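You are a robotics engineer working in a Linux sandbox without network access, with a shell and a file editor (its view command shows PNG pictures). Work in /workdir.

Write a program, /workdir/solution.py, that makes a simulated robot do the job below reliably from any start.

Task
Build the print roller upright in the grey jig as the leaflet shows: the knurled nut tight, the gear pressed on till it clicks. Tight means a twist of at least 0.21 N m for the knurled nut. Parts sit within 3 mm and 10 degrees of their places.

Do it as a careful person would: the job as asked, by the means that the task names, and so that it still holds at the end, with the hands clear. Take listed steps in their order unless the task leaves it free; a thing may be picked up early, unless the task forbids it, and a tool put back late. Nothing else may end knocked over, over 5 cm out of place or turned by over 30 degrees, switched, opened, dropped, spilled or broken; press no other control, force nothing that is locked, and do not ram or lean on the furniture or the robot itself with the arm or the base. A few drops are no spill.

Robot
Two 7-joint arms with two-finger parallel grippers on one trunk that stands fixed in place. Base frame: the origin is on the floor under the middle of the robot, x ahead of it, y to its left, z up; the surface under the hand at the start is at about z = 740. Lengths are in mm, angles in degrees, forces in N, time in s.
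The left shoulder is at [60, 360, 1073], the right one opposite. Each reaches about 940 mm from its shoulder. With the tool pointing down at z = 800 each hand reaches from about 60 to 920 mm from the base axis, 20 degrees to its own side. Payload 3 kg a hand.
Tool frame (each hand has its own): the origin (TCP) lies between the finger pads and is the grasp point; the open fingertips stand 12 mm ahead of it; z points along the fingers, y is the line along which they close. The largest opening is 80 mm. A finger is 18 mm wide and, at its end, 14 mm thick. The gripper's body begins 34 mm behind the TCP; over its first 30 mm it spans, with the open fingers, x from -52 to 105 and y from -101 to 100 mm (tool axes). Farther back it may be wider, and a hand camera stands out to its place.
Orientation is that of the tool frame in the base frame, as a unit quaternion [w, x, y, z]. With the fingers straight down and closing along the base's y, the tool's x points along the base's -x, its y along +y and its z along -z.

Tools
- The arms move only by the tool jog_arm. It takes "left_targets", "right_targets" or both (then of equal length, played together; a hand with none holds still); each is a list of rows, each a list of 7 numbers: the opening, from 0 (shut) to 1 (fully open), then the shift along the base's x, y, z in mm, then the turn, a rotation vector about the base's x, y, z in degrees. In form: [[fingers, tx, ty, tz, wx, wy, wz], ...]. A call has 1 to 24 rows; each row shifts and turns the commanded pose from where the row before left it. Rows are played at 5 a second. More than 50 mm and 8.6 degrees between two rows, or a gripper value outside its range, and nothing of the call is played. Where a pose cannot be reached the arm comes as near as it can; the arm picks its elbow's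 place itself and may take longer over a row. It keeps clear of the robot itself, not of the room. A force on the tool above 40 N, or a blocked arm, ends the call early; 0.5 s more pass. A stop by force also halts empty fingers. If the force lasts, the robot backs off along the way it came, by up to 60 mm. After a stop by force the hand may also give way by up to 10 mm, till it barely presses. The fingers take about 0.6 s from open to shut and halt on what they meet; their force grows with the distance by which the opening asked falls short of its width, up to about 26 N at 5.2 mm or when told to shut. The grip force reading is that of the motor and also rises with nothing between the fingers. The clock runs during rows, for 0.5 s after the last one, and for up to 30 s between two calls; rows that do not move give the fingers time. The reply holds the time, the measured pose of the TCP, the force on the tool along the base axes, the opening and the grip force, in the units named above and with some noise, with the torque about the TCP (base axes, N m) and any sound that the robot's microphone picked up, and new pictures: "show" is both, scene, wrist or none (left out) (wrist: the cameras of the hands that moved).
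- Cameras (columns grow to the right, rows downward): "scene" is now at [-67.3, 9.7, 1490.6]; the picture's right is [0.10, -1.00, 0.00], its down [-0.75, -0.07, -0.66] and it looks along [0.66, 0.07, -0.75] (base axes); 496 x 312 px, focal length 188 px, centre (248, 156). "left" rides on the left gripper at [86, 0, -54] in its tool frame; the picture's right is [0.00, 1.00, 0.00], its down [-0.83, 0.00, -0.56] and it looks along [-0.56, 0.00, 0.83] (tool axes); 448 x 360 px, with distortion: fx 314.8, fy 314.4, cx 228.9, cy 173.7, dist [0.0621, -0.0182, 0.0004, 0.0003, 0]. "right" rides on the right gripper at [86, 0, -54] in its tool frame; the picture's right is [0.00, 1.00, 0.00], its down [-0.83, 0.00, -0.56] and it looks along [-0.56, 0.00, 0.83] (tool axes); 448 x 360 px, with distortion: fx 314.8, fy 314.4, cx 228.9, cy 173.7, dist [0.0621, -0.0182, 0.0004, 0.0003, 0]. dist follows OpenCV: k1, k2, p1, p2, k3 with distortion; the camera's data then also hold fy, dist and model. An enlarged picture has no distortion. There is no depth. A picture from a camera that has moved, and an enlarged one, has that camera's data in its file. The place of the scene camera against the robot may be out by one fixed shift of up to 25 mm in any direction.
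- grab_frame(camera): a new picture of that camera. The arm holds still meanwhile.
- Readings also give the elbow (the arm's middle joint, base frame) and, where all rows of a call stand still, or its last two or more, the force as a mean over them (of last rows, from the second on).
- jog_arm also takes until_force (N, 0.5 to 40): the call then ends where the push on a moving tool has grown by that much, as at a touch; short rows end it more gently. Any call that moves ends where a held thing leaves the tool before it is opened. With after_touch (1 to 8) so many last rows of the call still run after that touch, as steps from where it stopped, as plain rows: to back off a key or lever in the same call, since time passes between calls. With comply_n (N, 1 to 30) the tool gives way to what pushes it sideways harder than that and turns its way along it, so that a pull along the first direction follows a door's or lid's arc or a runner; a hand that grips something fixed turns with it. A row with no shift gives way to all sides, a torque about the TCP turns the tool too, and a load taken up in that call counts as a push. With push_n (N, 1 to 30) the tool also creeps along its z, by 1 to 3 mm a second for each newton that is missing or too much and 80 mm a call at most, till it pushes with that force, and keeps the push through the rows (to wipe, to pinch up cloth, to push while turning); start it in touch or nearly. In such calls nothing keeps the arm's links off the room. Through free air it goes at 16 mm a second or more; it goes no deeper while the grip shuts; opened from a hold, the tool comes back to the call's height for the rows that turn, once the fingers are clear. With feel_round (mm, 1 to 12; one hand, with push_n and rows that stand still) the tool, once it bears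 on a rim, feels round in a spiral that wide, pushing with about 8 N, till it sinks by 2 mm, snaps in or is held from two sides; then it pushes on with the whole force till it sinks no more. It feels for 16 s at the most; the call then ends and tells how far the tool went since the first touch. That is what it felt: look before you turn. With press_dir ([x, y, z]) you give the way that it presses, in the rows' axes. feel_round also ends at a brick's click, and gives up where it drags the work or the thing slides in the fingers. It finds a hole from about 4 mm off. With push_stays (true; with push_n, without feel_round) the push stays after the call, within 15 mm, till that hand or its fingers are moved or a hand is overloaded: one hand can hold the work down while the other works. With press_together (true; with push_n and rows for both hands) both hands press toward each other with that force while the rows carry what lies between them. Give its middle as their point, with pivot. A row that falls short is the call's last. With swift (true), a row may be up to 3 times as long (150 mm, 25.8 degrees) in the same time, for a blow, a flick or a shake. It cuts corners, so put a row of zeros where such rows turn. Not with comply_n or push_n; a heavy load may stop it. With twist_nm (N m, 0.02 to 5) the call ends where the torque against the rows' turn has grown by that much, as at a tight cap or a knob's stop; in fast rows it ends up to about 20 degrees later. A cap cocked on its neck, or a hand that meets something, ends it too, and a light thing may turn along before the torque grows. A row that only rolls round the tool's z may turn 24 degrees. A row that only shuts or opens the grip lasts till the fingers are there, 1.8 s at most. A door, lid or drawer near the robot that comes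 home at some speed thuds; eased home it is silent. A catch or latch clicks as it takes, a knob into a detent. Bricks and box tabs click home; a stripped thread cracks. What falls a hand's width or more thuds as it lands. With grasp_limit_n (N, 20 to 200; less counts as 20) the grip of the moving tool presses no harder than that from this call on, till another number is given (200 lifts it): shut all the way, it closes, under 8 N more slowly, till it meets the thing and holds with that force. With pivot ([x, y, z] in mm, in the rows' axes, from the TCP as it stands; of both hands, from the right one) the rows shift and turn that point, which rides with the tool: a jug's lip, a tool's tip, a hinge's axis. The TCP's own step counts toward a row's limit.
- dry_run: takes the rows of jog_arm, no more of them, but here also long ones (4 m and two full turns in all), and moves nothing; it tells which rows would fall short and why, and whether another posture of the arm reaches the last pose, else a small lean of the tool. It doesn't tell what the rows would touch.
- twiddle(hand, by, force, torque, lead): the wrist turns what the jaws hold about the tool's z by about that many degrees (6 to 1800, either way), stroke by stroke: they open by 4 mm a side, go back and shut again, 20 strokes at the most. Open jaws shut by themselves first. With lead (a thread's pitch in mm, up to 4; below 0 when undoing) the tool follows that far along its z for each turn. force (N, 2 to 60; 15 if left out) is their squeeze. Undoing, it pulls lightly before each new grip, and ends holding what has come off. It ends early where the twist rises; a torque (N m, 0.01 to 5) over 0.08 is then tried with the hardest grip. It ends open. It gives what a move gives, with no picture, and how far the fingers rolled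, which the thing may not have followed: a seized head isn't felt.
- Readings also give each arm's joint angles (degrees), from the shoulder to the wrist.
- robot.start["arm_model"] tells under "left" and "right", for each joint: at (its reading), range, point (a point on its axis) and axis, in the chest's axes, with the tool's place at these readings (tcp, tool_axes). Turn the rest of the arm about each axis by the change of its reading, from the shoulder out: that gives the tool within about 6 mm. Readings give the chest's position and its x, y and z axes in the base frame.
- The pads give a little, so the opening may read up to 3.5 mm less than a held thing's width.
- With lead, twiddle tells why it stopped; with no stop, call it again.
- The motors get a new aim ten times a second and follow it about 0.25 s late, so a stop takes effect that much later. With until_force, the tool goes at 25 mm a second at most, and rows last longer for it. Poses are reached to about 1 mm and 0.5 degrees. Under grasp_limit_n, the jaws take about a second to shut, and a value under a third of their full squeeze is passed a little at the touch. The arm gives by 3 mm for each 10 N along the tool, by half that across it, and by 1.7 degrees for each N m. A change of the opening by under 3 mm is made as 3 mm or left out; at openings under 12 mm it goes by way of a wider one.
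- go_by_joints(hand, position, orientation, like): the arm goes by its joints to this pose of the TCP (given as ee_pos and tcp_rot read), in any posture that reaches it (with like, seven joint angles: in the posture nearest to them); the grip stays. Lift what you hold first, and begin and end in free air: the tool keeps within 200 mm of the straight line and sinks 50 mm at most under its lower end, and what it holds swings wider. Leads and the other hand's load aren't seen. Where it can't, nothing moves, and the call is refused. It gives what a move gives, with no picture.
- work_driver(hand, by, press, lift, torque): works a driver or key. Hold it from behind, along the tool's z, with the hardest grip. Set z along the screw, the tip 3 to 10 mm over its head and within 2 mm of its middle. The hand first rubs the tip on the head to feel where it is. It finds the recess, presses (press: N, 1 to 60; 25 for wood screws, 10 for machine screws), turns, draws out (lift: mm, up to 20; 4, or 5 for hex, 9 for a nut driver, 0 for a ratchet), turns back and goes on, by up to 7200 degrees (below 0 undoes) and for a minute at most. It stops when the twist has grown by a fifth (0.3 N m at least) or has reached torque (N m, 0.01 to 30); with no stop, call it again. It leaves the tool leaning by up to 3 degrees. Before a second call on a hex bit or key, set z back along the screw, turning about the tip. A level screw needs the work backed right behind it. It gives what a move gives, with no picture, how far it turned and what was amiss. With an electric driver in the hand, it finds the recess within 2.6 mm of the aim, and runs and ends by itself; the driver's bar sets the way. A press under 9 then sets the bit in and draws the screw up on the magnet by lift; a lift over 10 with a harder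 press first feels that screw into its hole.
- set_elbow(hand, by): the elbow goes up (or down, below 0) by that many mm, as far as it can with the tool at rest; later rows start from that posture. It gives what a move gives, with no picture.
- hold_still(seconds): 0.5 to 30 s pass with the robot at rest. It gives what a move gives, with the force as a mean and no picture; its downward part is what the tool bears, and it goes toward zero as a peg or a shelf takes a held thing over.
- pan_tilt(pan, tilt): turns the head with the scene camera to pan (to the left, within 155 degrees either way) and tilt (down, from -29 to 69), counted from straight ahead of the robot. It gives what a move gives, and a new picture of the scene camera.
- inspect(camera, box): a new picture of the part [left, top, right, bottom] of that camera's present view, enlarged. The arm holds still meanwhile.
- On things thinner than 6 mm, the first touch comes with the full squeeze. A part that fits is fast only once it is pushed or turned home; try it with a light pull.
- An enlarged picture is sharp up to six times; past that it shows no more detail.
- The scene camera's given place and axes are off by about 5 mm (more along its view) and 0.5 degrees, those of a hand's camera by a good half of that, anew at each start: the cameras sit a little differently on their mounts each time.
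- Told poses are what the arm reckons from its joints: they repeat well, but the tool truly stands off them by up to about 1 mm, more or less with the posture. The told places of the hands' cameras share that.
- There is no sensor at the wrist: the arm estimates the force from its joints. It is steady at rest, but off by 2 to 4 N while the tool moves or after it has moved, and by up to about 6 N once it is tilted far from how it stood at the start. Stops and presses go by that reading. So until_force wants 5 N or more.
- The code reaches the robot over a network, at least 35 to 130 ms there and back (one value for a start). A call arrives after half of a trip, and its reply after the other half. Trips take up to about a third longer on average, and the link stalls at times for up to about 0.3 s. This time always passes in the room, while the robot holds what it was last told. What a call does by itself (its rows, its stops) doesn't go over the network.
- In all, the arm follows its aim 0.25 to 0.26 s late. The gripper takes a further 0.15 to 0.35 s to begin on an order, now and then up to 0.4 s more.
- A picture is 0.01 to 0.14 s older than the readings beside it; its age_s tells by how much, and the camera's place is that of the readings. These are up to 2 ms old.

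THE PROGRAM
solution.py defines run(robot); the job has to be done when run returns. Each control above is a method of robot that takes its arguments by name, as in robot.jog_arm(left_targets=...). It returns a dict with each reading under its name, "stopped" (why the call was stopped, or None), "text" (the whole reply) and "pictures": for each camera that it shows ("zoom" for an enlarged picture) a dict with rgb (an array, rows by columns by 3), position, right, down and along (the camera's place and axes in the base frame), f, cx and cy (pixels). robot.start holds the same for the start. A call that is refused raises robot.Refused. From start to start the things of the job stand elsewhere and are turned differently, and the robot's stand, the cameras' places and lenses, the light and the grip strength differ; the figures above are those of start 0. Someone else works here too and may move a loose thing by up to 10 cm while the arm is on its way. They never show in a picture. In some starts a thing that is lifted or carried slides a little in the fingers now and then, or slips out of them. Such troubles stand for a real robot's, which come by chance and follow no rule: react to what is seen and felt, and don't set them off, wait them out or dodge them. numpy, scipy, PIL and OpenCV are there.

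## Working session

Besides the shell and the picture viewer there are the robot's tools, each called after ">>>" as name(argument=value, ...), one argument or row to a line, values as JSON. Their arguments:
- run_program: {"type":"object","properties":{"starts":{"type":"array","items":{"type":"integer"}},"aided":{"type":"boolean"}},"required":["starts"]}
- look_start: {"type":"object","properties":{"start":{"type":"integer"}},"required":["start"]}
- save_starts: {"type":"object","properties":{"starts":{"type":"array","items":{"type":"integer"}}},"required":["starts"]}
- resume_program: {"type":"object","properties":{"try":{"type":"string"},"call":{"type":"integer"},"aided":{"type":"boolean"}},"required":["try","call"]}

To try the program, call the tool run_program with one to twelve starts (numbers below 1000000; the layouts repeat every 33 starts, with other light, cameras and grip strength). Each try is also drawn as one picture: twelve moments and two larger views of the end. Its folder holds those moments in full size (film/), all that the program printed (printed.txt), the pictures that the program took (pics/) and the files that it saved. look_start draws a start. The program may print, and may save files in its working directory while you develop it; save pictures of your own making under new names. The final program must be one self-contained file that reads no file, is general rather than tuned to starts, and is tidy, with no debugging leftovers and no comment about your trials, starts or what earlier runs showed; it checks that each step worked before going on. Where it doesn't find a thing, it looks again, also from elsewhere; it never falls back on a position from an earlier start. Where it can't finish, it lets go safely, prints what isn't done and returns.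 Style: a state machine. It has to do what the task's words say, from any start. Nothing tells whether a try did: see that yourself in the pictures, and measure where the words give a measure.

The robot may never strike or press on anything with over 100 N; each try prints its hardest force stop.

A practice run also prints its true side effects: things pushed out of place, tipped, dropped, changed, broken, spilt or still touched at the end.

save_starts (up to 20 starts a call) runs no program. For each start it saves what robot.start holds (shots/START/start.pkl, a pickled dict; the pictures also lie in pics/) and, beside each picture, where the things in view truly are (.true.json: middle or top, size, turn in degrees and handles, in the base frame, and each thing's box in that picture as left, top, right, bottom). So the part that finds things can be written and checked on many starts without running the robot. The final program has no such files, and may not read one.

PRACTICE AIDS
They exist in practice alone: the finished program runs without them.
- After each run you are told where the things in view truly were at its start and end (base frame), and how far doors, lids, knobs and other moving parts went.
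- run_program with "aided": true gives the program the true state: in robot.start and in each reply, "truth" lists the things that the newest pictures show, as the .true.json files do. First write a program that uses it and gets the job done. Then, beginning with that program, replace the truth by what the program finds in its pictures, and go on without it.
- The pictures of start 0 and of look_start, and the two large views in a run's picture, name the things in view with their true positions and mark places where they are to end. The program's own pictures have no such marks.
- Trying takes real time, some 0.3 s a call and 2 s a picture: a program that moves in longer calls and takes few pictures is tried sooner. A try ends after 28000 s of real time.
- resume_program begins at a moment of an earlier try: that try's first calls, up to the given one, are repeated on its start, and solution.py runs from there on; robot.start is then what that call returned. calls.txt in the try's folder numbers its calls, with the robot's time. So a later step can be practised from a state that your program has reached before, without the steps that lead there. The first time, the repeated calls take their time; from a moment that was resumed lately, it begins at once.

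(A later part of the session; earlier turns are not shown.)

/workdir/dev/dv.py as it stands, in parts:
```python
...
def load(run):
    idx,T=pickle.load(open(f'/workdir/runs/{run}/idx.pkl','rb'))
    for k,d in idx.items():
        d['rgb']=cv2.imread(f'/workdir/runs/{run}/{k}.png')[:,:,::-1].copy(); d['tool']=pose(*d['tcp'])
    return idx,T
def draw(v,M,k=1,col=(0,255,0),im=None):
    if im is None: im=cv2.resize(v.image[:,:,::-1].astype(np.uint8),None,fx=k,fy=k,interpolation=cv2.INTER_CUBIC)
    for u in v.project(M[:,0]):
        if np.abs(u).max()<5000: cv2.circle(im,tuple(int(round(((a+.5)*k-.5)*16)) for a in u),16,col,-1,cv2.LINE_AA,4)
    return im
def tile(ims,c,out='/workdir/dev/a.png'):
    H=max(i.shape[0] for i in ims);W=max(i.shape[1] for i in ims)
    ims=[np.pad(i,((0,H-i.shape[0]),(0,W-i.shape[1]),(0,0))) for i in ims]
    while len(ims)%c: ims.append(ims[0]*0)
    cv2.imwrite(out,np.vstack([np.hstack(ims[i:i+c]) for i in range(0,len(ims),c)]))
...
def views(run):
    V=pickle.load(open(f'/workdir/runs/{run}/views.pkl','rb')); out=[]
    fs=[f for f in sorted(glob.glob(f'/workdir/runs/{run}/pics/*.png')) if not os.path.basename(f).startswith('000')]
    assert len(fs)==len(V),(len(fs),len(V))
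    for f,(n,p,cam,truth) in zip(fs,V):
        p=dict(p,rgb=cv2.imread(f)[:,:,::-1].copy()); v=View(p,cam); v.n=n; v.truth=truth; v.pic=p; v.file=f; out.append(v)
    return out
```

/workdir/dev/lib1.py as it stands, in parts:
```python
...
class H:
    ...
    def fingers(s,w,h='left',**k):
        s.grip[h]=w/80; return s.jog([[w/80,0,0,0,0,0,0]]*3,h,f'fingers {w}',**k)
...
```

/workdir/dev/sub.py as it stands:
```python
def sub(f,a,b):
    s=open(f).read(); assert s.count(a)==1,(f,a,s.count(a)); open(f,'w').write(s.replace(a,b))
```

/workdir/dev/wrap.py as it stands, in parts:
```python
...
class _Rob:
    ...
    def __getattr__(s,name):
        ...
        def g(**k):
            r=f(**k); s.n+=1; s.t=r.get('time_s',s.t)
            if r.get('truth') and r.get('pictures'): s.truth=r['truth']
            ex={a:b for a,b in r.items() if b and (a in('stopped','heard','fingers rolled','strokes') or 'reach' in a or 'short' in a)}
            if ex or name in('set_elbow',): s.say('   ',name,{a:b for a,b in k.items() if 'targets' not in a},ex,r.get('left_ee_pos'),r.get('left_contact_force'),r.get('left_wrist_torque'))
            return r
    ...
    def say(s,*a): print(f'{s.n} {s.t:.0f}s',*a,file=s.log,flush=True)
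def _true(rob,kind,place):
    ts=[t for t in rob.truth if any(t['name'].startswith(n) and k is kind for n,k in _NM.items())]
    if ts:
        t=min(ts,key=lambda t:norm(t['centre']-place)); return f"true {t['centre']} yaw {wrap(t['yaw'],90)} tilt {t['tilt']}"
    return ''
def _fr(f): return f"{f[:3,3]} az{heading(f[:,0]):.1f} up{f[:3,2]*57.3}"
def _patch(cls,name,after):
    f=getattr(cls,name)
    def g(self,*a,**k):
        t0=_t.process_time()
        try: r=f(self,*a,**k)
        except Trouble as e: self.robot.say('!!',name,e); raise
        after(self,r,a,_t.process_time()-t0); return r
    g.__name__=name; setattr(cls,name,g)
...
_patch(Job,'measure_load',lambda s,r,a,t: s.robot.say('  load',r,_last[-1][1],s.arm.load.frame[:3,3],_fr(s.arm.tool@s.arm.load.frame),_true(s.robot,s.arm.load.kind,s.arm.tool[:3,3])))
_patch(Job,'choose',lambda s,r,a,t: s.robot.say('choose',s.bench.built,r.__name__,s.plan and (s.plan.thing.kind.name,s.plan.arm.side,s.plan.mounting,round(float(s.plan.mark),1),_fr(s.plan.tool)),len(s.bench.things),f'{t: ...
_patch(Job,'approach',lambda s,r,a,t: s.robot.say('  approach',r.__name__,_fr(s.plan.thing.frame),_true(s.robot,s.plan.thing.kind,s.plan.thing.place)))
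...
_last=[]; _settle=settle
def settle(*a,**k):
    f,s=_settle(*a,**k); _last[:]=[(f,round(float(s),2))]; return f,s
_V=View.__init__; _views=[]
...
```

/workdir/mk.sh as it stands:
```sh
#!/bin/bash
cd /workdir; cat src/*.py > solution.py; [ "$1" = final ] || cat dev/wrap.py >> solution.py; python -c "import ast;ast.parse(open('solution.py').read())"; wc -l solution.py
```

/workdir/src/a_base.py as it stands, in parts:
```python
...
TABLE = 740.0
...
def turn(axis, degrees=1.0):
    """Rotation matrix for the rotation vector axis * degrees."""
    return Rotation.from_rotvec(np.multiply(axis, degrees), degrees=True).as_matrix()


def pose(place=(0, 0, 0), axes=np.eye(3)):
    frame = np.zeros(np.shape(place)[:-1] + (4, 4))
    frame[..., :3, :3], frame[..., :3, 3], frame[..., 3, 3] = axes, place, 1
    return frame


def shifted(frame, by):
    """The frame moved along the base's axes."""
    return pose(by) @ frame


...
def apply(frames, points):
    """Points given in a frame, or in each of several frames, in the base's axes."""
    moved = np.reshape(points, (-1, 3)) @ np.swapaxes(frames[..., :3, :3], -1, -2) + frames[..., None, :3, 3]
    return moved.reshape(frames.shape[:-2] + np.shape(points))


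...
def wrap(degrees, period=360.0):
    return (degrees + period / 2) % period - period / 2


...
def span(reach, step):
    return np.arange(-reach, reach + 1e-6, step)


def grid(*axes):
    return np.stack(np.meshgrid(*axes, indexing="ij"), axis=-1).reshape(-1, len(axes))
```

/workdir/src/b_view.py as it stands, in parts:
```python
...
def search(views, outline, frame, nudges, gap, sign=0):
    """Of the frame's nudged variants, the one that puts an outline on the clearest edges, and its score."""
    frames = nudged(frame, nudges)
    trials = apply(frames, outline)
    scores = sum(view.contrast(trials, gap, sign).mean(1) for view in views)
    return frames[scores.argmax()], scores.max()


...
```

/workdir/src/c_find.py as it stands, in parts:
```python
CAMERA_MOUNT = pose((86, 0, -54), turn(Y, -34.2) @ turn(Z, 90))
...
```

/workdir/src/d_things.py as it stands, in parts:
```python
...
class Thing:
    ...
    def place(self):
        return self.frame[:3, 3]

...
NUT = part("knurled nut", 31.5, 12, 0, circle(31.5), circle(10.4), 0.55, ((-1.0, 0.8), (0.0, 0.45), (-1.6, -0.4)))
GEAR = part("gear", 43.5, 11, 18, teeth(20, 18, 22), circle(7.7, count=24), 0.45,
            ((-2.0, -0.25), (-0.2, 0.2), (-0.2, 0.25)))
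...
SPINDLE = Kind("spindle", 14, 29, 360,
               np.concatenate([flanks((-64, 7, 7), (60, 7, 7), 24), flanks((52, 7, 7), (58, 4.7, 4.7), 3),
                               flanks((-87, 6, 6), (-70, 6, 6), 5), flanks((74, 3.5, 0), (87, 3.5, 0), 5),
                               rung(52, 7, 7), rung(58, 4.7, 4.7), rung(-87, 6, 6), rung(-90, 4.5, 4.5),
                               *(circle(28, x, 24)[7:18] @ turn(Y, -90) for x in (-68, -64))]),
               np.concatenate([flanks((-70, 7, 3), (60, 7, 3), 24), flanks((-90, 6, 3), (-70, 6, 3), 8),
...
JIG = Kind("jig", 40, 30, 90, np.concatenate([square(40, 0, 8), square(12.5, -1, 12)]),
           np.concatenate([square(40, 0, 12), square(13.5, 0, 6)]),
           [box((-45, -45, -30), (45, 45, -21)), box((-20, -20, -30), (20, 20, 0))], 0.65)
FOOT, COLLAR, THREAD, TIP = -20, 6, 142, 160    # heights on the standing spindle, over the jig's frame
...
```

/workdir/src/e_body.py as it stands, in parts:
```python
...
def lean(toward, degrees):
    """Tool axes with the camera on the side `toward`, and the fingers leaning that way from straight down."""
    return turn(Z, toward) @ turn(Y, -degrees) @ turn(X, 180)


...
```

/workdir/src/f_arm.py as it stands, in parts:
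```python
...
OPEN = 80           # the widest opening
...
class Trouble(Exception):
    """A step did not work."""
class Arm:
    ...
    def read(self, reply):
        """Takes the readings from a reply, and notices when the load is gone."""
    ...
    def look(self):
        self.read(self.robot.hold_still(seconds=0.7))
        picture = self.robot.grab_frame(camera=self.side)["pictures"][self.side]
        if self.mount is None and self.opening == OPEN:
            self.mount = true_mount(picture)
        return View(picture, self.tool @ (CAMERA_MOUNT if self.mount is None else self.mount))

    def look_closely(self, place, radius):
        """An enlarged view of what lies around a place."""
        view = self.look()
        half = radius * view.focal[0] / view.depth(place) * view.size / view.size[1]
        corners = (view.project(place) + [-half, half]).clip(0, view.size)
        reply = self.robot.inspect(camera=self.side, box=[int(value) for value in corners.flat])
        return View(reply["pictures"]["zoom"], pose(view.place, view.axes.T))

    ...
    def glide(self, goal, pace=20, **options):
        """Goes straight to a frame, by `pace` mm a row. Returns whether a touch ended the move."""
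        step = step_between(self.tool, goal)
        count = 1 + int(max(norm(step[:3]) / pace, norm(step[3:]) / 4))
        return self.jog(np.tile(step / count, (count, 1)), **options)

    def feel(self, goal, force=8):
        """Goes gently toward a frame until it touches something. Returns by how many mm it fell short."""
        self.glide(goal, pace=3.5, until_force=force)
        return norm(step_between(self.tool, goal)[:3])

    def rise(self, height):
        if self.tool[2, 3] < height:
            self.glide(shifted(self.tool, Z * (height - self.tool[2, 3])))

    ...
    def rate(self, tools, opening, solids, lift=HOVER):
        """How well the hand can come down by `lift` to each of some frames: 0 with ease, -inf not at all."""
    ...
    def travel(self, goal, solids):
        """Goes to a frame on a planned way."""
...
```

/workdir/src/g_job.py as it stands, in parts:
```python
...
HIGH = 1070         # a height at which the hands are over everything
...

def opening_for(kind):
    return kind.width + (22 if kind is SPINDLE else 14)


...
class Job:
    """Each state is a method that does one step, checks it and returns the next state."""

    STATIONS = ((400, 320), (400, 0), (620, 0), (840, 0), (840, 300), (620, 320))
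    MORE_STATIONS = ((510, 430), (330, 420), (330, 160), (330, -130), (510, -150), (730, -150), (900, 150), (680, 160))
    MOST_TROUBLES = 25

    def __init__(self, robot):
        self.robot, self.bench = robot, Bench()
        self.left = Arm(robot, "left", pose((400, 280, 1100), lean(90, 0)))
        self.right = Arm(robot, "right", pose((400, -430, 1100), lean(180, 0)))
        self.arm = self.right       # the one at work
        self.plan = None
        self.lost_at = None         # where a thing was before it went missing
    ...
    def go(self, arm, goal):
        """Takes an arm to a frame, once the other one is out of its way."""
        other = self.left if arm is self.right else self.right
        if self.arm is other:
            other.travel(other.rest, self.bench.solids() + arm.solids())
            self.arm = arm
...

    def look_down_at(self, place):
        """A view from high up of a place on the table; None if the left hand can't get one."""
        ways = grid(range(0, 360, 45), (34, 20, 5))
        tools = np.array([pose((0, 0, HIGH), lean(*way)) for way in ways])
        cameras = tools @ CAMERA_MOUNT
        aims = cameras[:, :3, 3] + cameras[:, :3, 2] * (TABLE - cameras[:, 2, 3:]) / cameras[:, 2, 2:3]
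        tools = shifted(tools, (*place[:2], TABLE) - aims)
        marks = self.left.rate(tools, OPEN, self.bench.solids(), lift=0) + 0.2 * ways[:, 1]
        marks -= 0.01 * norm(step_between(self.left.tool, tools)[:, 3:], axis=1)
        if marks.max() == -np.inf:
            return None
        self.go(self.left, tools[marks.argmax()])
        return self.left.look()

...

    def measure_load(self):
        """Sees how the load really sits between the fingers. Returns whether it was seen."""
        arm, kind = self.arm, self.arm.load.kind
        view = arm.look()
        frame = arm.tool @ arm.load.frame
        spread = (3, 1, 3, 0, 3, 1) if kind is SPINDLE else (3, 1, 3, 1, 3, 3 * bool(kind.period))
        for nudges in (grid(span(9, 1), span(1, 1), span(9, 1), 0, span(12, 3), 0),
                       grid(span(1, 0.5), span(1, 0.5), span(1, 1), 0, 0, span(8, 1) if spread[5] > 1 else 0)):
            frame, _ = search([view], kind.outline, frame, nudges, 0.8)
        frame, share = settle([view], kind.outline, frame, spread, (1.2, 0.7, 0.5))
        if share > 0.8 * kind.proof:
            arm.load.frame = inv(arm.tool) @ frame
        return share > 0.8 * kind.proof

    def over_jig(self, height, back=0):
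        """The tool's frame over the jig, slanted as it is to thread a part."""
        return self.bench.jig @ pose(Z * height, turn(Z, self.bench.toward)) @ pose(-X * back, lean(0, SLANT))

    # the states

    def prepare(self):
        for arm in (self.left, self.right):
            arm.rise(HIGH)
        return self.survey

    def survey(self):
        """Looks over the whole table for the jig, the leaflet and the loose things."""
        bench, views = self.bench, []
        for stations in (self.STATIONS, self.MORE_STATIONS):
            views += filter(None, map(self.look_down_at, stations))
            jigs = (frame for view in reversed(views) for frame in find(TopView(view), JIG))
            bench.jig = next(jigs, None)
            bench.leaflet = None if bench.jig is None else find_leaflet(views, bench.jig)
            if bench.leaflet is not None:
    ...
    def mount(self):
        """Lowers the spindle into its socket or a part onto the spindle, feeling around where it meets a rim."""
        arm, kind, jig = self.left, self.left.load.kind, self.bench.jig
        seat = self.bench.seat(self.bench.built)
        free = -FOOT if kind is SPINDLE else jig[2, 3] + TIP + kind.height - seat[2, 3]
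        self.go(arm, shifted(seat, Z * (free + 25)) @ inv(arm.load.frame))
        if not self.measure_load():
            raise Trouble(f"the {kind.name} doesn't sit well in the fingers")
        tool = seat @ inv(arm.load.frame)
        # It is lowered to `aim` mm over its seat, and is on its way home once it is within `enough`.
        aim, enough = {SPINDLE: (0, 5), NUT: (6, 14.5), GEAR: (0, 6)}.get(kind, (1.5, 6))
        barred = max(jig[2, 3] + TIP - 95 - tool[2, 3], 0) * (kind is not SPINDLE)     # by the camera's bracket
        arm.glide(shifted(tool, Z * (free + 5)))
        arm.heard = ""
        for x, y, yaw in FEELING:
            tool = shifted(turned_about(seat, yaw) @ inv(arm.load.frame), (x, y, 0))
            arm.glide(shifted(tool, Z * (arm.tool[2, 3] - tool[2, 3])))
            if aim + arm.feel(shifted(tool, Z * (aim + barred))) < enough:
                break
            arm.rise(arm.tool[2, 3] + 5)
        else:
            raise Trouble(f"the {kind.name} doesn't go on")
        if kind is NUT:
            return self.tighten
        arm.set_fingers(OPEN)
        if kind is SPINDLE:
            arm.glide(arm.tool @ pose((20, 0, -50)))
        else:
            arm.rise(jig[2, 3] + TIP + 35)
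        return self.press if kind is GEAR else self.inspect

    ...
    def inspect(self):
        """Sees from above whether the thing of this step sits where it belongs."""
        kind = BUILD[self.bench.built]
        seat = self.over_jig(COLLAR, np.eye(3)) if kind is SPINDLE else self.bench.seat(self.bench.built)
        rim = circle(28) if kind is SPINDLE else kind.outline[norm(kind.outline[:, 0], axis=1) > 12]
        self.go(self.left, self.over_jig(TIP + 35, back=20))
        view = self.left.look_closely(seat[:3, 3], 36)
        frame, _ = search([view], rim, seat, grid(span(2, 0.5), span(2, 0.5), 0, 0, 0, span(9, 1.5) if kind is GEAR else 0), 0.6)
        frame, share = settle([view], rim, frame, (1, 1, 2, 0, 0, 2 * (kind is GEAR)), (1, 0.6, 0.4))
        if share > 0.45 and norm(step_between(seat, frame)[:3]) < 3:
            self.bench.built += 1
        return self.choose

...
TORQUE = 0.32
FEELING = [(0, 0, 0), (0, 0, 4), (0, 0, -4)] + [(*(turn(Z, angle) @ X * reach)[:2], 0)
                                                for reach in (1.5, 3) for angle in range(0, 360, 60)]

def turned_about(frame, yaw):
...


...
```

```bash
cd /workdir; cut -c1-230 runs/029_start4/log.txt | grep -v "jog_arm" | head -56; grep jog_arm runs/029_start4/log.txt | head -3;  cut -c1-230 runs/029_start24/log.txt | tail -14
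```

```text
3 5s     travel right 2 [ 399.4 -430.5 1100. ] [ -9 -37  -2 149  -1  68 -10] [0 0 0 0 0 0 0] 0.1
4 7s     travel left 2 [ 439.9  319.7 1069.8] [ -1  -6   5 124   3  96   3] [-2  0  2  0  0  0  0] 0.1
7 10s     travel left 2 [ 439.4    1.  1069.7] [ 11  13  26 101  14  93  36] [0 0 0 0 0 0 0] 0.1
10 14s     travel left 2 [ 648.2   27.9 1070.7] [13 32  9 74 25 87 63] [0 0 0 0 0 0 0] 0.1
14 24s     travel left 3 [ 811.    27.5 1070.2] [ -10   46   46   76  -26   38 -191] [0 0 0 0 0 0 0] 0.3
18 28s     travel left 3 [ 799.9  301.2 1070.4] [   1   20    3  103   -8   22 -168] [-2  0  2  0 -1  0  0] 0.1
21 32s     travel left 2 [ 591.5  292.2 1070.3] [  7  -8   5 134 -42  42 -92] [ 2  0 -2  0  0  0  0] 0.1
23 34s survey [715.4 185.1 773.6] az-0.1 up[ 0.   0.  57.3] [665.4 361.1 740. ] az1.2 up[ 0.   0.  57.3] [('bea', [490, 126]), ('blu', [607, 241]), ('whi', [834, 229]), ('knu', [610, 120]), ('gea', [484, 242]), ('spi', [713, 318])
24 60s     travel left 2 [715.2 184.9 883.9] [ 24  45   0  79 -37  76 -49] [0 0 0 0 0 0 0] 0.1
27 62s     travel left 2 [715.2 185.2 802.8] [ 24  53   0  77 -38  71 -46] [0 0 0 0 0 0 0] 0.1
30 65s socket [715.1 185.3 771.7] az0.1 up[ 0.   0.  57.3] 1.0 [ 83.3  -3.6 -54. ]
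30 65s choose 0 approach ('white spacer', 'left', False, -6.1, '[834.7 229.3 752.4] az0.0 up[  0.   -0.  -57.3]') 12 2.9
31 72s     travel left 2 [834.8 228.8 822.7] [   7   63    3   54   -4   61 -168] [ 0  0  1  0 -2  0  0] 0.1
33 73s   approach pick [833.3 229.9 748.6] az0.0 up[ 0.   0.  57.3] true [833.0, 230.0, 744.0] yaw 29.0 tilt 0
36 80s     feel 0.7 [832.7 230.1 752.8]
37 81s     grip 35.1 [0.6 0.2 4.2]
39 86s     travel left 2 [ 550.5 -104.2  824.5] [  36   40    8   97   -7   42 -131] [0 0 1 0 0 0 0] 0.1
41 88s   load True 0.92 [ 0.5 -0.1  4.2] [ 551.  -104.2  820.4] az0.2 up[ 0.3 -0.1 57.3] true [551.0, -104.0, 817.0] yaw 29.0 tilt 0
42 93s     feel 1.1 [ 551.2 -104.6  754.6]
45 98s choose 0 approach ('spindle', 'left', True, -22.2, '[713.6 318.2 770.4] az0.1 up[ -0.   19.6 -53.8]') 12 1.5
46 102s     travel left 2 [713.7 316.7 839.2] [   8   37    0   99  -25   48 -153] [0 0 1 0 0 0 0] 0.1
48 103s   approach pick [712.9 320.4 768.4] az0.2 up[ 0.   0.  57.3] true [713.0, 320.0, 769.0] yaw 0.0 tilt 90
51 111s     feel 1.3 [713.  319.8 769. ]
52 113s     grip 13.9 [-0.1 -0.4  0.9]
54 119s     travel left 2 [713.8 184.6 886.5] [  38   35  -18  121 -154   63    0] [-1  0  1  0  0  0  0] 0.2
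56 120s   load True 0.7 [ 3.  -0.1 -1.9] [712.1 184.9 889.6] az177.9 up[-57.2  -0.1  -3.7] true [712.0, 185.0, 887.0] yaw 0.0 tilt 0
59 124s     feel 23.0 [717.4 184.8 861.5]
62 127s     feel 23.1 [716.2 185.3 861.6]
65 130s     feel 23.0 [717.8 185.2 861.5]
68 133s     feel 22.9 [719.1 185.4 861.4]
71 136s     feel 22.7 [717.5 186.  861.2]
74 139s     feel 23.1 [716.6 187.1 861.6]
77 142s     feel 22.9 [715.7 184.8 861.4]
80 145s     feel 22.9 [716.7 184.6 861.4]
83 148s     feel 23.0 [718.4 183.6 861.5]
86 151s     feel 22.6 [720.3 185.3 861.1]
89 154s     feel 22.7 [719.  188.3 861.2]
92 157s     feel 22.8 [715.9 187.8 861.3]
95 160s     feel 23.1 [714.5 185.4 861.6]
98 163s     feel 23.1 [715.8 182.2 861.6]
101 166s     feel 22.7 [718.7 182.6 861.2]
104 170s     travel left 2 [716.9 185.8 884. ] [  35   34  -16  120 -154   58   -2] [ 0  0 -1  0  0  0  0] 0.1
106 172s   load False 0.48 [ 3.  -0.1 -1.9] [715.4 184.8 886.6] az51.7 up[-57.3  -0.1   0.1] true [715.0, 185.0, 884.0] yaw 0.0 tilt 6
108 175s     travel left 2 [716.4 185.1 884. ] [  34   34  -15  120 -154   58   -2] [0 0 0 0 0 0 0] 0.1
110 177s   load False 0.45 [ 3.  -0.1 -1.9] [714.7 185.1 886.5] az51.7 up[-57.3  -0.1   0.1] true [714.0, 185.0, 884.0] yaw 0.0 tilt 6
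112 180s     travel left 2 [717.  184.6 884. ] [  34   34  -14  120 -155   58   -3] [0 0 0 0 0 0 0] 0.1
114 181s   load False 0.47 [ 3.  -0.1 -1.9] [715.5 185.1 887. ] az51.7 up[-57.3  -0.1   0.1] true [715.0, 185.0, 884.0] yaw 0.0 tilt 6
116 185s     travel left 2 [716.5 185.8 883.5] [  33   33  -14  120 -155   58   -3] [-1  0  1  0  0  0  0] 0.1
118 186s   load False 0.45 [ 3.  -0.1 -1.9] [715.2 185.  886.4] az51.7 up[-57.3  -0.1   0.1] true [715.0, 185.0, 883.0] yaw 0.0 tilt 6
120 190s     travel left 2 [716.5 184.8 883.9] [  34   34  -15  120 -155   58   -3] [0 0 0 0 0 0 0] 0.1
122 191s   load False 0.45 [ 3.  -0.1 -1.9] [714.9 185.1 886.7] az51.7 up[-57.3  -0.1   0.1] true [714.0, 185.0, 884.0] yaw 0.0 tilt 6
124 194s     travel left 2 [716.6 185.4 883.4] [  33   34  -14  120 -155   58   -3] [0 0 0 0 0 0 0] 0.1
126 196s   load False 0.44 [ 3.  -0.1 -1.9] [715.1 185.6 886.4] az26.5 up[-57.3  -0.2   0.1] true [715.0, 185.0, 884.0] yaw 0.0 tilt 6
128 200s     travel left 2 [716.6 185.5 883.2] [  34   34  -15  120 -155   58   -2] [0 0 0 0 0 0 0] 0.1
130 201s   load False 0.44 [ 3.  -0.1 -1.9] [715.1 185.7 886.5] az28.8 up[-57.3   0.    0.1] true [715.0, 186.0, 884.0] yaw 0.0 tilt 6
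132 204s     travel left 2 [716.5 184.8 884. ] [  34   34  -14  120 -155   58   -3] [0 0 0 0 0 0 0] 0.1
59 124s     jog_arm {'until_force': 8} {'stopped': "stopped in row 3 (left hand): the force on the tool changed by as much as was asked; the commanded pose now lies on the row's line, as far along as the tool got"} [717.4, 184.8, 861.5] [-2.0, 0.7, -4.3] [0.01, -0.57, 0.2]
62 127s     jog_arm {'until_force': 8} {'stopped': "stopped in row 4 (left hand): the force on the tool changed by as much as was asked; the commanded pose now lies on the row's line, as far along as the tool got"} [716.2, 185.3, 861.6] [-2.6, 0.9, -3.9] [0.13, -0.62, 0.16]
65 130s     jog_arm {'until_force': 8} {'stopped': "stopped in row 4 (left hand): the force on the tool changed by as much as was asked; the commanded pose now lies on the row's line, as far along as the tool got"} [717.8, 185.2, 861.5] [-1.2, 1.3, -4.2] [-0.02, -0.53, 0.06]
21 39s     travel left 2 [ 591.8  347.9 1069.9] [ -9 -10   6 137  45  37  99] [0 0 0 0 0 0 0] 0.2
23 40s survey [763.6 285.4 771.7] az0.3 up[ 0.   0.  57.3] [789.3 462.  740. ] az-1.8 up[ 0.   0.  57.3] [('bea', [594, 211]), ('bea', [485, 226]), ('red', [668, 136]), ('blu', [506, 359]), ('whi', [669, 348]), ('knu', [595, 298])
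24 69s     travel left 2 [764.1 285.4 881.6] [ 15  48   0  75 -39  73 -56] [0 0 0 0 0 0 0] 0.1
27 71s     travel left 2 [765.  284.8 803.5] [ 15  56  -1  73 -40  68 -53] [0 0 1 0 0 0 0] 0.1
30 74s socket [764.9 285.5 772.7] az0.4 up[ 0.   0.  57.3] 1.0 [ 85.   -0.4 -53.6]
30 74s choose 0 approach ('spindle', 'left', True, -20.8, '[762.2 419.6 771.1] az0.2 up[ -0.1  19.6 -53.8]') 12 4.9
31 82s     travel left 2 [762.2 419.4 840.9] [   0   44   -1   88  -24   49 -164] [-1  0  1  0 -1  0  0] 0.1
33 84s   approach pick [762.7 420.3 769.2] az0.2 up[ 0.   0.  57.3] true [763.0, 420.0, 769.0] yaw 0.0 tilt 90
36 90s     feel 0.4 [762.7 419.7 771.4]
37 92s     grip 14.0 [-0.  -0.5  3.1]
40 100s     travel left 3 [761.4 285.3 887.8] [  48   46  -40  115 -160   57   18] [-1  0  1  0  0  0  0] 0.3
42 102s   load True 0.82 [0.1 0.1 0.5] [762.4 285.1 887.4] az149.1 up[-57.3  -0.6  -0.3] true [763.0, 285.0, 887.0] yaw 1.0 tilt 0
45 106s     feel 0.8 [764.2 285.  842.1]
48 113s     travel left 2 [764.7 265.  968. ] [ 16  43   1  72 -39  81 -60] [-1  0  1  0 -1  0  0] 0.1
```

```bash
cd /workdir/dev; cat > t2.py <<'E'
from dv import *
ims=[]
for r,ns in (('029_start4',(56,106)),('029_start24',(42,)),('027_start4',(110,))):
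    for v in views(r):
        if v.n in ns:
            t=[t for t in v.truth if 'spindle' in t['name']][0]; print(t)
            f=pose(t['centre'],turn(Y,-90))
            ims.append(draw(v,apply(f,SPINDLE.outline),1.8))
tile(ims,2)
E
python t2.py
```

```text
{'name': 'square spindle', 'centre': [712.0, 185.0, 887.0], 'size': [28.0, 28.0, 180.0], 'yaw': 0.0, 'tilt': 0, 'foot_top_z': [797.0, 977.0]}
{'name': 'square spindle', 'centre': [715.0, 185.0, 884.0], 'size': [28.0, 28.0, 180.0], 'yaw': 0.0, 'tilt': 6, 'foot_top_z': [793.0, 975.0]}
{'name': 'square spindle', 'centre': [763.0, 285.0, 887.0], 'size': [28.0, 28.0, 180.0], 'yaw': 1.0, 'tilt': 0, 'foot_top_z': [797.0, 977.0]}
{'name': 'square spindle', 'centre': [713.0, 184.0, 887.0], 'size': [28.0, 28.0, 180.0], 'yaw': 0.0, 'tilt': 0, 'foot_top_z': [797.0, 977.0]}
```

View /workdir/dev/a.png

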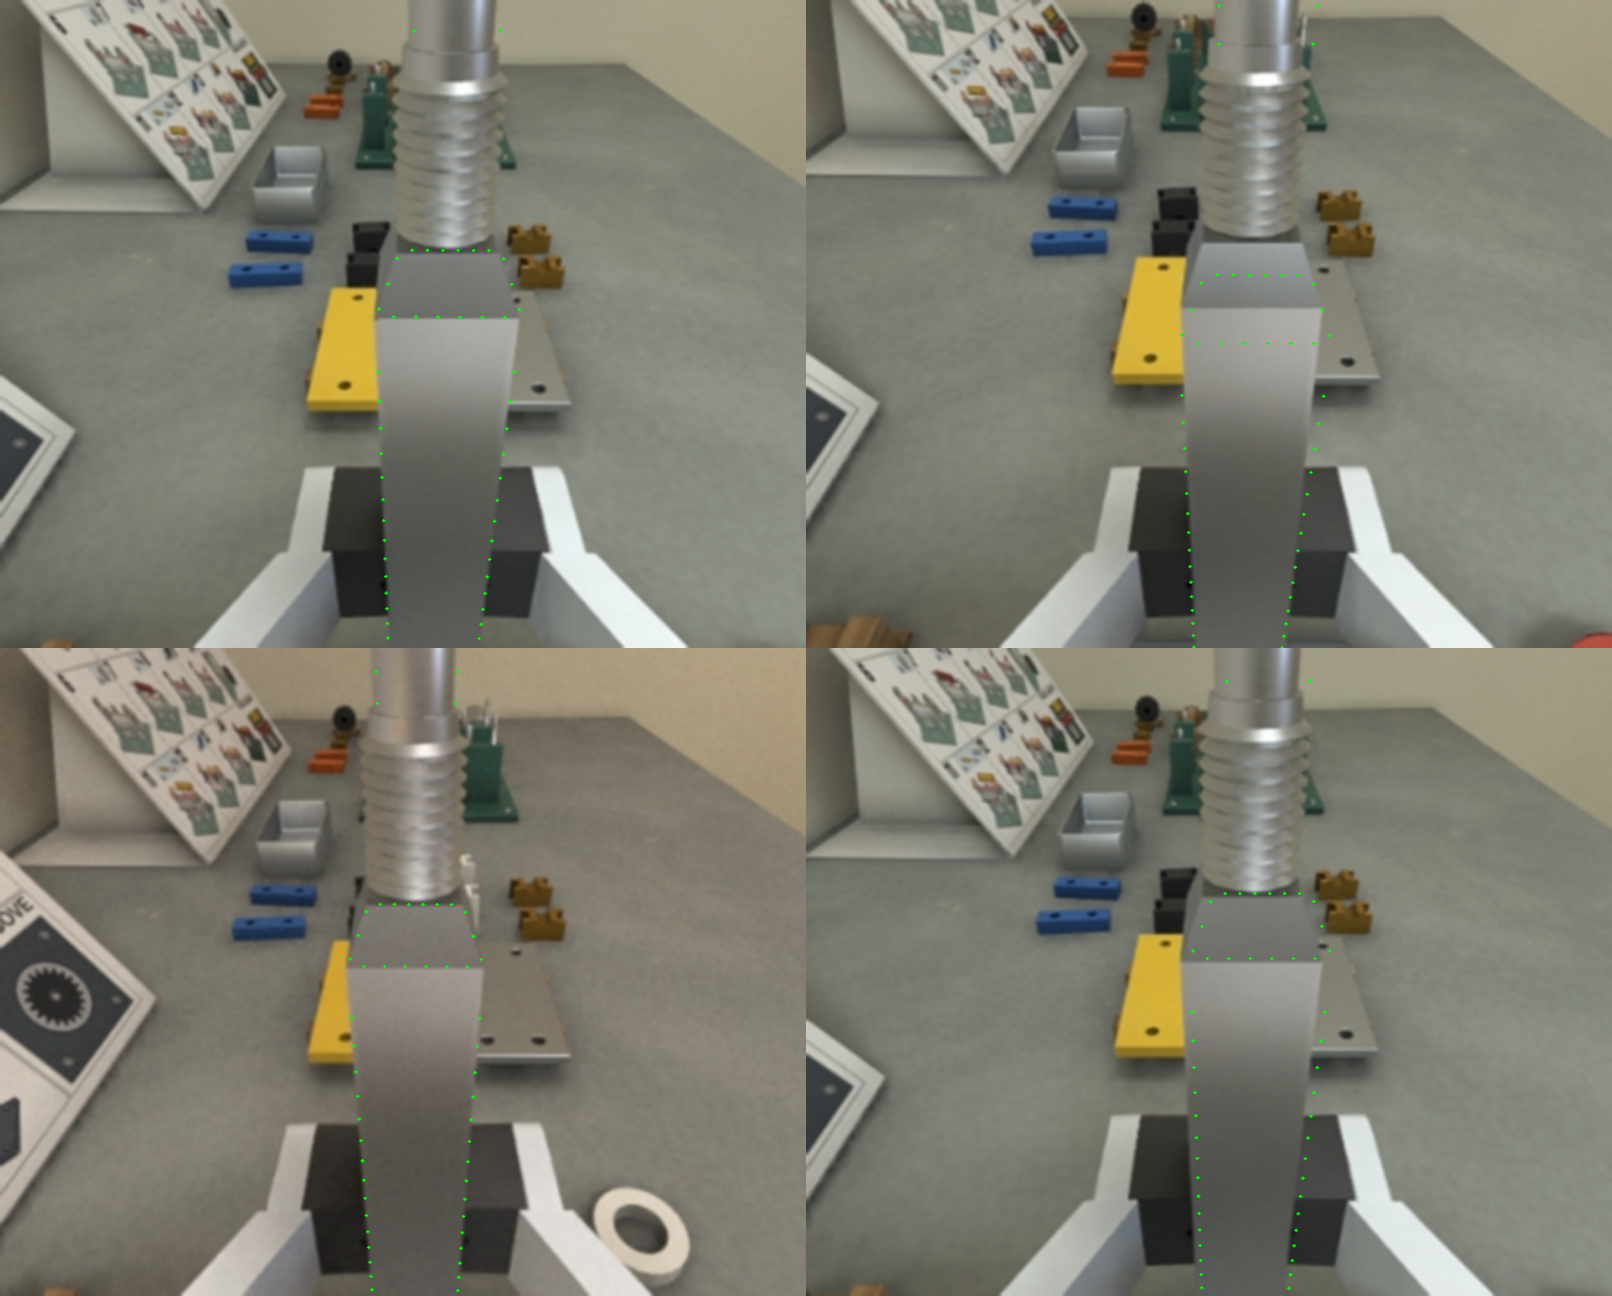

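```bash
cd /workdir; python - <<'E'
import sys; sys.path.insert(0,'dev')
from sub import sub
f='src/g_job.py'
sub(f,"self.over_jig(COLLAR, np.eye(3))","shifted(self.bench.jig, COLLAR * Z)")
sub(f,'''        ways = grid(range(0, 360, 45), (34, 20, 5))
        tools = np.array([pose((0, 0, HIGH), lean(*way)) for way in ways])
        cameras = tools @ CAMERA_MOUNT
        aims = cameras[:, :3, 3] + cameras[:, :3, 2] * (TABLE - cameras[:, 2, 3:]) / cameras[:, 2, 2:3]
        tools = shifted(tools, (*place[:2], TABLE) - aims)
''','''        ways = grid(range(0, 360, 45), (34, 20, 5), HIGH)
        tools = aimed_at((*place[:2], TABLE), ways)
''')
sub(f,'''def opening_for(kind):''','''def aimed_at(place, ways):
    """For each way (toward, slant, height) to hold the tool, its frame with a place in the middle of its picture."""
    tools = np.array([pose(Z * height, lean(toward, slant)) for toward, slant, height in ways])
    sights, eyes = (tools @ CAMERA_MOUNT)[:, :3, 2:].transpose(2, 0, 1)
    return shifted(tools, place - eyes - sights * ((place - eyes) / sights[:, 2:])[:, 2:])


def opening_for(kind):''')
s=open(f).read()
a=s.index("    def measure_load(self)"); b=s.index("    def over_jig")
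s=s[:a]+'''    def measure_load(self):
        """Sees how a part really sits between the fingers. Returns whether it was seen."""
        arm, kind = self.arm, self.arm.load.kind
        view = arm.look()
        frame = arm.tool @ arm.load.frame
        for nudges in (grid(span(9, 1), span(1, 1), span(9, 1), 0, span(12, 3), 0),
                       grid(span(1, 0.5), span(1, 0.5), span(1, 1), 0, 0, span(8, 1) if kind.period else 0)):
            frame, _ = search([view], kind.outline, frame, nudges, 0.8)
        frame, share = settle([view], kind.outline, frame, (3, 1, 3, 1, 3, 3 * bool(kind.period)), (1.2, 0.7, 0.5))
        if share > 0.8 * kind.proof:
            arm.load.frame = inv(arm.tool) @ frame
        return share > 0.8 * kind.proof

    def measure_spindle(self):
        """Sees with the other hand's camera how the held spindle stands to the socket. Returns whether it was seen."""
        left, right, jig = self.left, self.right, self.bench.jig
        solids, middle = self.bench.solids() + left.solids(), jig[:3, 3] + 75 * Z
        ways = grid((-90, -105, -120), (-25, -32), (1000, 1040, 1080))
        tools = aimed_at(middle, ways)
        right.travel(tools[np.argmax(right.rate(tools, OPEN, solids, lift=0) + ways @ [0.2, 0, -0.01])], solids)
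        view = right.look_closely(middle, 110)
        right.travel(right.rest, solids)
        seen, _ = search([view], JIG.outline, jig, grid(span(10, 0.5), 0, span(10, 0.5), 0, 0, 0), 0.8)
        seen, jig_share = settle([view], JIG.outline, seen, (2, 0, 2, 0, 0, 0), (1, 0.5))
        view.place = view.place + (jig - seen)[:3, 3]
        outline, frame = SPINDLE.outline @ turn(X, -90), left.tool @ left.load.frame
        frame, _ = search([view], outline, frame, grid(span(14, 1), 0, span(10, 1), 0, span(15, 0.75), 0), 1.0)
        frame, share = settle([view], outline, frame, (2, 0, 2, 0, 2, 0), (1.2, 0.7, 0.5))
        if min(share, jig_share) > 0.5:
            left.load.frame = inv(left.tool) @ frame
        return min(share, jig_share) > 0.5

'''+s[b:]
a=s.index("        self.go(arm, shifted(seat, Z * (free + 25))"); b=s.index("        if kind is NUT:\n")
s=s[:a]+'''        # It is lowered to `aim` mm over its seat, and is on its way home once it is within `enough`.
        aim, enough = {SPINDLE: (0, 5), NUT: (6, 14.5), GEAR: (0, 6)}.get(kind, (1.5, 6))
        arm.heard = ""
        for x, y, yaw in FEELING:
            self.go(arm, shifted(seat, Z * (free + 20)) @ inv(arm.load.frame))
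            if not (self.measure_spindle() if kind is SPINDLE else self.measure_load()):
                raise Trouble(f"the {kind.name} doesn't sit well in the fingers")
            tool = shifted(turned_about(seat, yaw) @ inv(arm.load.frame), (x, y, 0))
            barred = max(jig[2, 3] + TIP - 95 - tool[2, 3], 0) * (kind is not SPINDLE)     # by the camera's bracket
            arm.glide(shifted(tool, Z * (free + 6)))
            if aim + arm.feel(shifted(tool, Z * (aim + barred))) < enough:
                break
            arm.rise(tool[2, 3] + free + 20)
        else:
            raise Trouble(f"the {kind.name} doesn't go on")
'''+s[b:]
s=s.replace('''FEELING = [(0, 0, 0), (0, 0, 4), (0, 0, -4)] + [(*(turn(Z, angle) @ X * reach)[:2], 0)
                                                for reach in (1.5, 3) for angle in range(0, 360, 60)]''','''FEELING = [(0, 0, 0), (0, 0, 0), (0, 2, 0), (0, -2, 0), (2, 0, 0), (-2, 0, 0), (0, 0, 4), (0, 0, -4)]''')
open(f,'w').write(s)
f='dev/wrap.py'
sub(f,"_patch(Job,'choose'","_patch(Job,'measure_spindle',lambda s,r,a,t: s.robot.say('  spindle',r,[l[1] for l in _last[-2:]],(_last[-2][0]-s.bench.jig)[:3,3],s.arm.load.frame[:3,3],_fr(s.arm.tool@s.arm.load.frame),_true(s.robot,s.arm.load.kind,s.arm.tool[:3,3])))\n_patch(Job,'choose'")
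sub(f,"_last[:]=[(f,round(float(s),2))]","_last[:]=_last[-3:]+[(f,round(float(s),2))]")
sub(f,"            if ex or name in('set_elbow',): s.say(","            if ex: ex={a:str(b).replace('the force on the tool changed by as much as was asked','touch').split('; the commanded')[0] for a,b in ex.items()}\n            if ex: s.say(")
sub(f,"            r=f(**k); s.n+=1;","            try: r=f(**k)\n            except s.Refused as e: s.say('!! refused',name,e,{a:np.round(b,2) for a,b in k.items() if a in('position','like')}); raise\n            s.n+=1;")
E
sed -i 's/MOST_TROUBLES = 25/MOST_TROUBLES = 8/' src/g_job.py; ./mk.sh
```

```text
1171 solution.py
```

>>> run_program(
  starts=[4,24],
  aided=true,
)

```text
start 4: the program ran to its end; ended at 894 s after 319 calls; force stops 0; side effects: none; picture: runs/030_start4/film.png
truly, at the start (base frame, mm): square spindle middle [713.0, 320.0, 769.0], turned 0.0 degrees; bearer disc middle [489.0, 127.0, 744.0], turned 69.0 degrees; red print ring middle [384.0, 183.0, 750.0], turned -166.0 degrees; white spacer middle [314.0, 168.0, 744.0], turned 158.0 degrees; blue print ring middle [607.0, 243.0, 750.0], turned -23.0 degrees; white spacer middle [355.0, 256.0, 744.0], turned -36.0 degrees; red print ring middle [733.0, 55.0, 750.0], turned -104.0 degrees; white spacer middle [833.0, 230.0, 744.0], turned 29.0 degrees; blue print ring middle [649.0, -2.0, 750.0], turned -39.0 degrees; bearer disc middle [503.0, 23.0, 744.0], turned -111.0 degrees; knurled nut middle [610.0, 125.0, 746.0], turned 102.0 degrees; black drive gear middle [484.0, 243.0, 745.0], turned 110.0 degrees; leaflet middle [664.0, 457.0, 873.0], turned 1.0 degrees
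truly, at the end (base frame, mm): square spindle middle [715.0, 185.0, 840.0], turned 0.0 degrees; bearer disc middle [715.0, 185.0, 895.0], turned 88.0 degrees; red print ring middle [716.0, 185.0, 852.0], turned 180.0 degrees; blue print ring middle [715.0, 185.0, 881.0], turned 89.0 degrees; red print ring middle [715.0, 185.0, 794.0], turned -88.0 degrees; blue print ring middle [715.0, 185.0, 823.0], turned 1.0 degrees; black drive gear middle [715.0, 185.0, 921.0], turned 106.0 degrees; leaflet middle [664.0, 457.0, 873.0], turned 1.0 degrees
approach: the white spacer isn't where it was
The print roller is built.

start 24: the program ran to its end; ended at 398 s after 216 calls; force stops 0; side effects: none; picture: runs/030_start24/film.png
truly, at the start (base frame, mm): square spindle middle [763.0, 420.0, 769.0], turned 0.0 degrees; bearer disc middle [485.0, 225.0, 744.0], turned 166.0 degrees; red print ring middle [396.0, 75.0, 750.0], turned -168.0 degrees; white spacer middle [330.0, 216.0, 744.0], turned 84.0 degrees; blue print ring middle [508.0, 360.0, 750.0], turned -2.0 degrees; white spacer middle [671.0, 348.0, 744.0], turned 158.0 degrees; red print ring middle [669.0, 137.0, 750.0], turned -91.0 degrees; white spacer middle [843.0, 195.0, 744.0], turned -19.0 degrees; blue print ring middle [760.0, 140.0, 750.0], turned 31.0 degrees; bearer disc middle [595.0, 211.0, 744.0], turned 0.0 degrees; knurled nut middle [597.0, 299.0, 746.0], turned 92.0 degrees; black drive gear middle [386.0, 322.0, 745.0], turned 23.0 degrees; leaflet middle [793.0, 557.0, 873.0], turned -2.0 degrees
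truly, at the end (base frame, mm): square spindle middle [765.0, 285.0, 840.0], turned 0.0 degrees; bearer disc middle [765.0, 285.0, 780.0], turned -179.0 degrees; red print ring middle [396.0, 75.0, 750.0], turned -168.0 degrees; blue print ring middle [765.0, 285.0, 823.0], turned 0.0 degrees; white spacer middle [671.0, 348.0, 744.0], turned 158.0 degrees; red print ring middle [765.0, 285.0, 794.0], turned -89.0 degrees; white spacer middle [843.0, 195.0, 744.0], turned -19.0 degrees; blue print ring middle [760.0, 140.0, 750.0], turned 31.0 degrees; bearer disc middle [595.0, 211.0, 744.0], turned 0.0 degrees; knurled nut middle [597.0, 299.0, 746.0], turned 92.0 degrees; black drive gear middle [386.0, 322.0, 745.0], turned 23.0 degrees
pick: the fingers don't get down beside the white spacer
pick: the fingers don't get down beside the white spacer
pick: the fingers don't get down beside the white spacer
pick: the fingers don't get down beside the white spacer
pick: the fingers don't get down beside the white spacer
pick: the fingers don't get down beside the white spacer
pick: the fingers don't get down beside the white spacer
pick: the fingers don't get down beside the white spacer
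Not done: white spacer, red ring, white spacer, blue ring, bearer disc, knurled nut, gear
```

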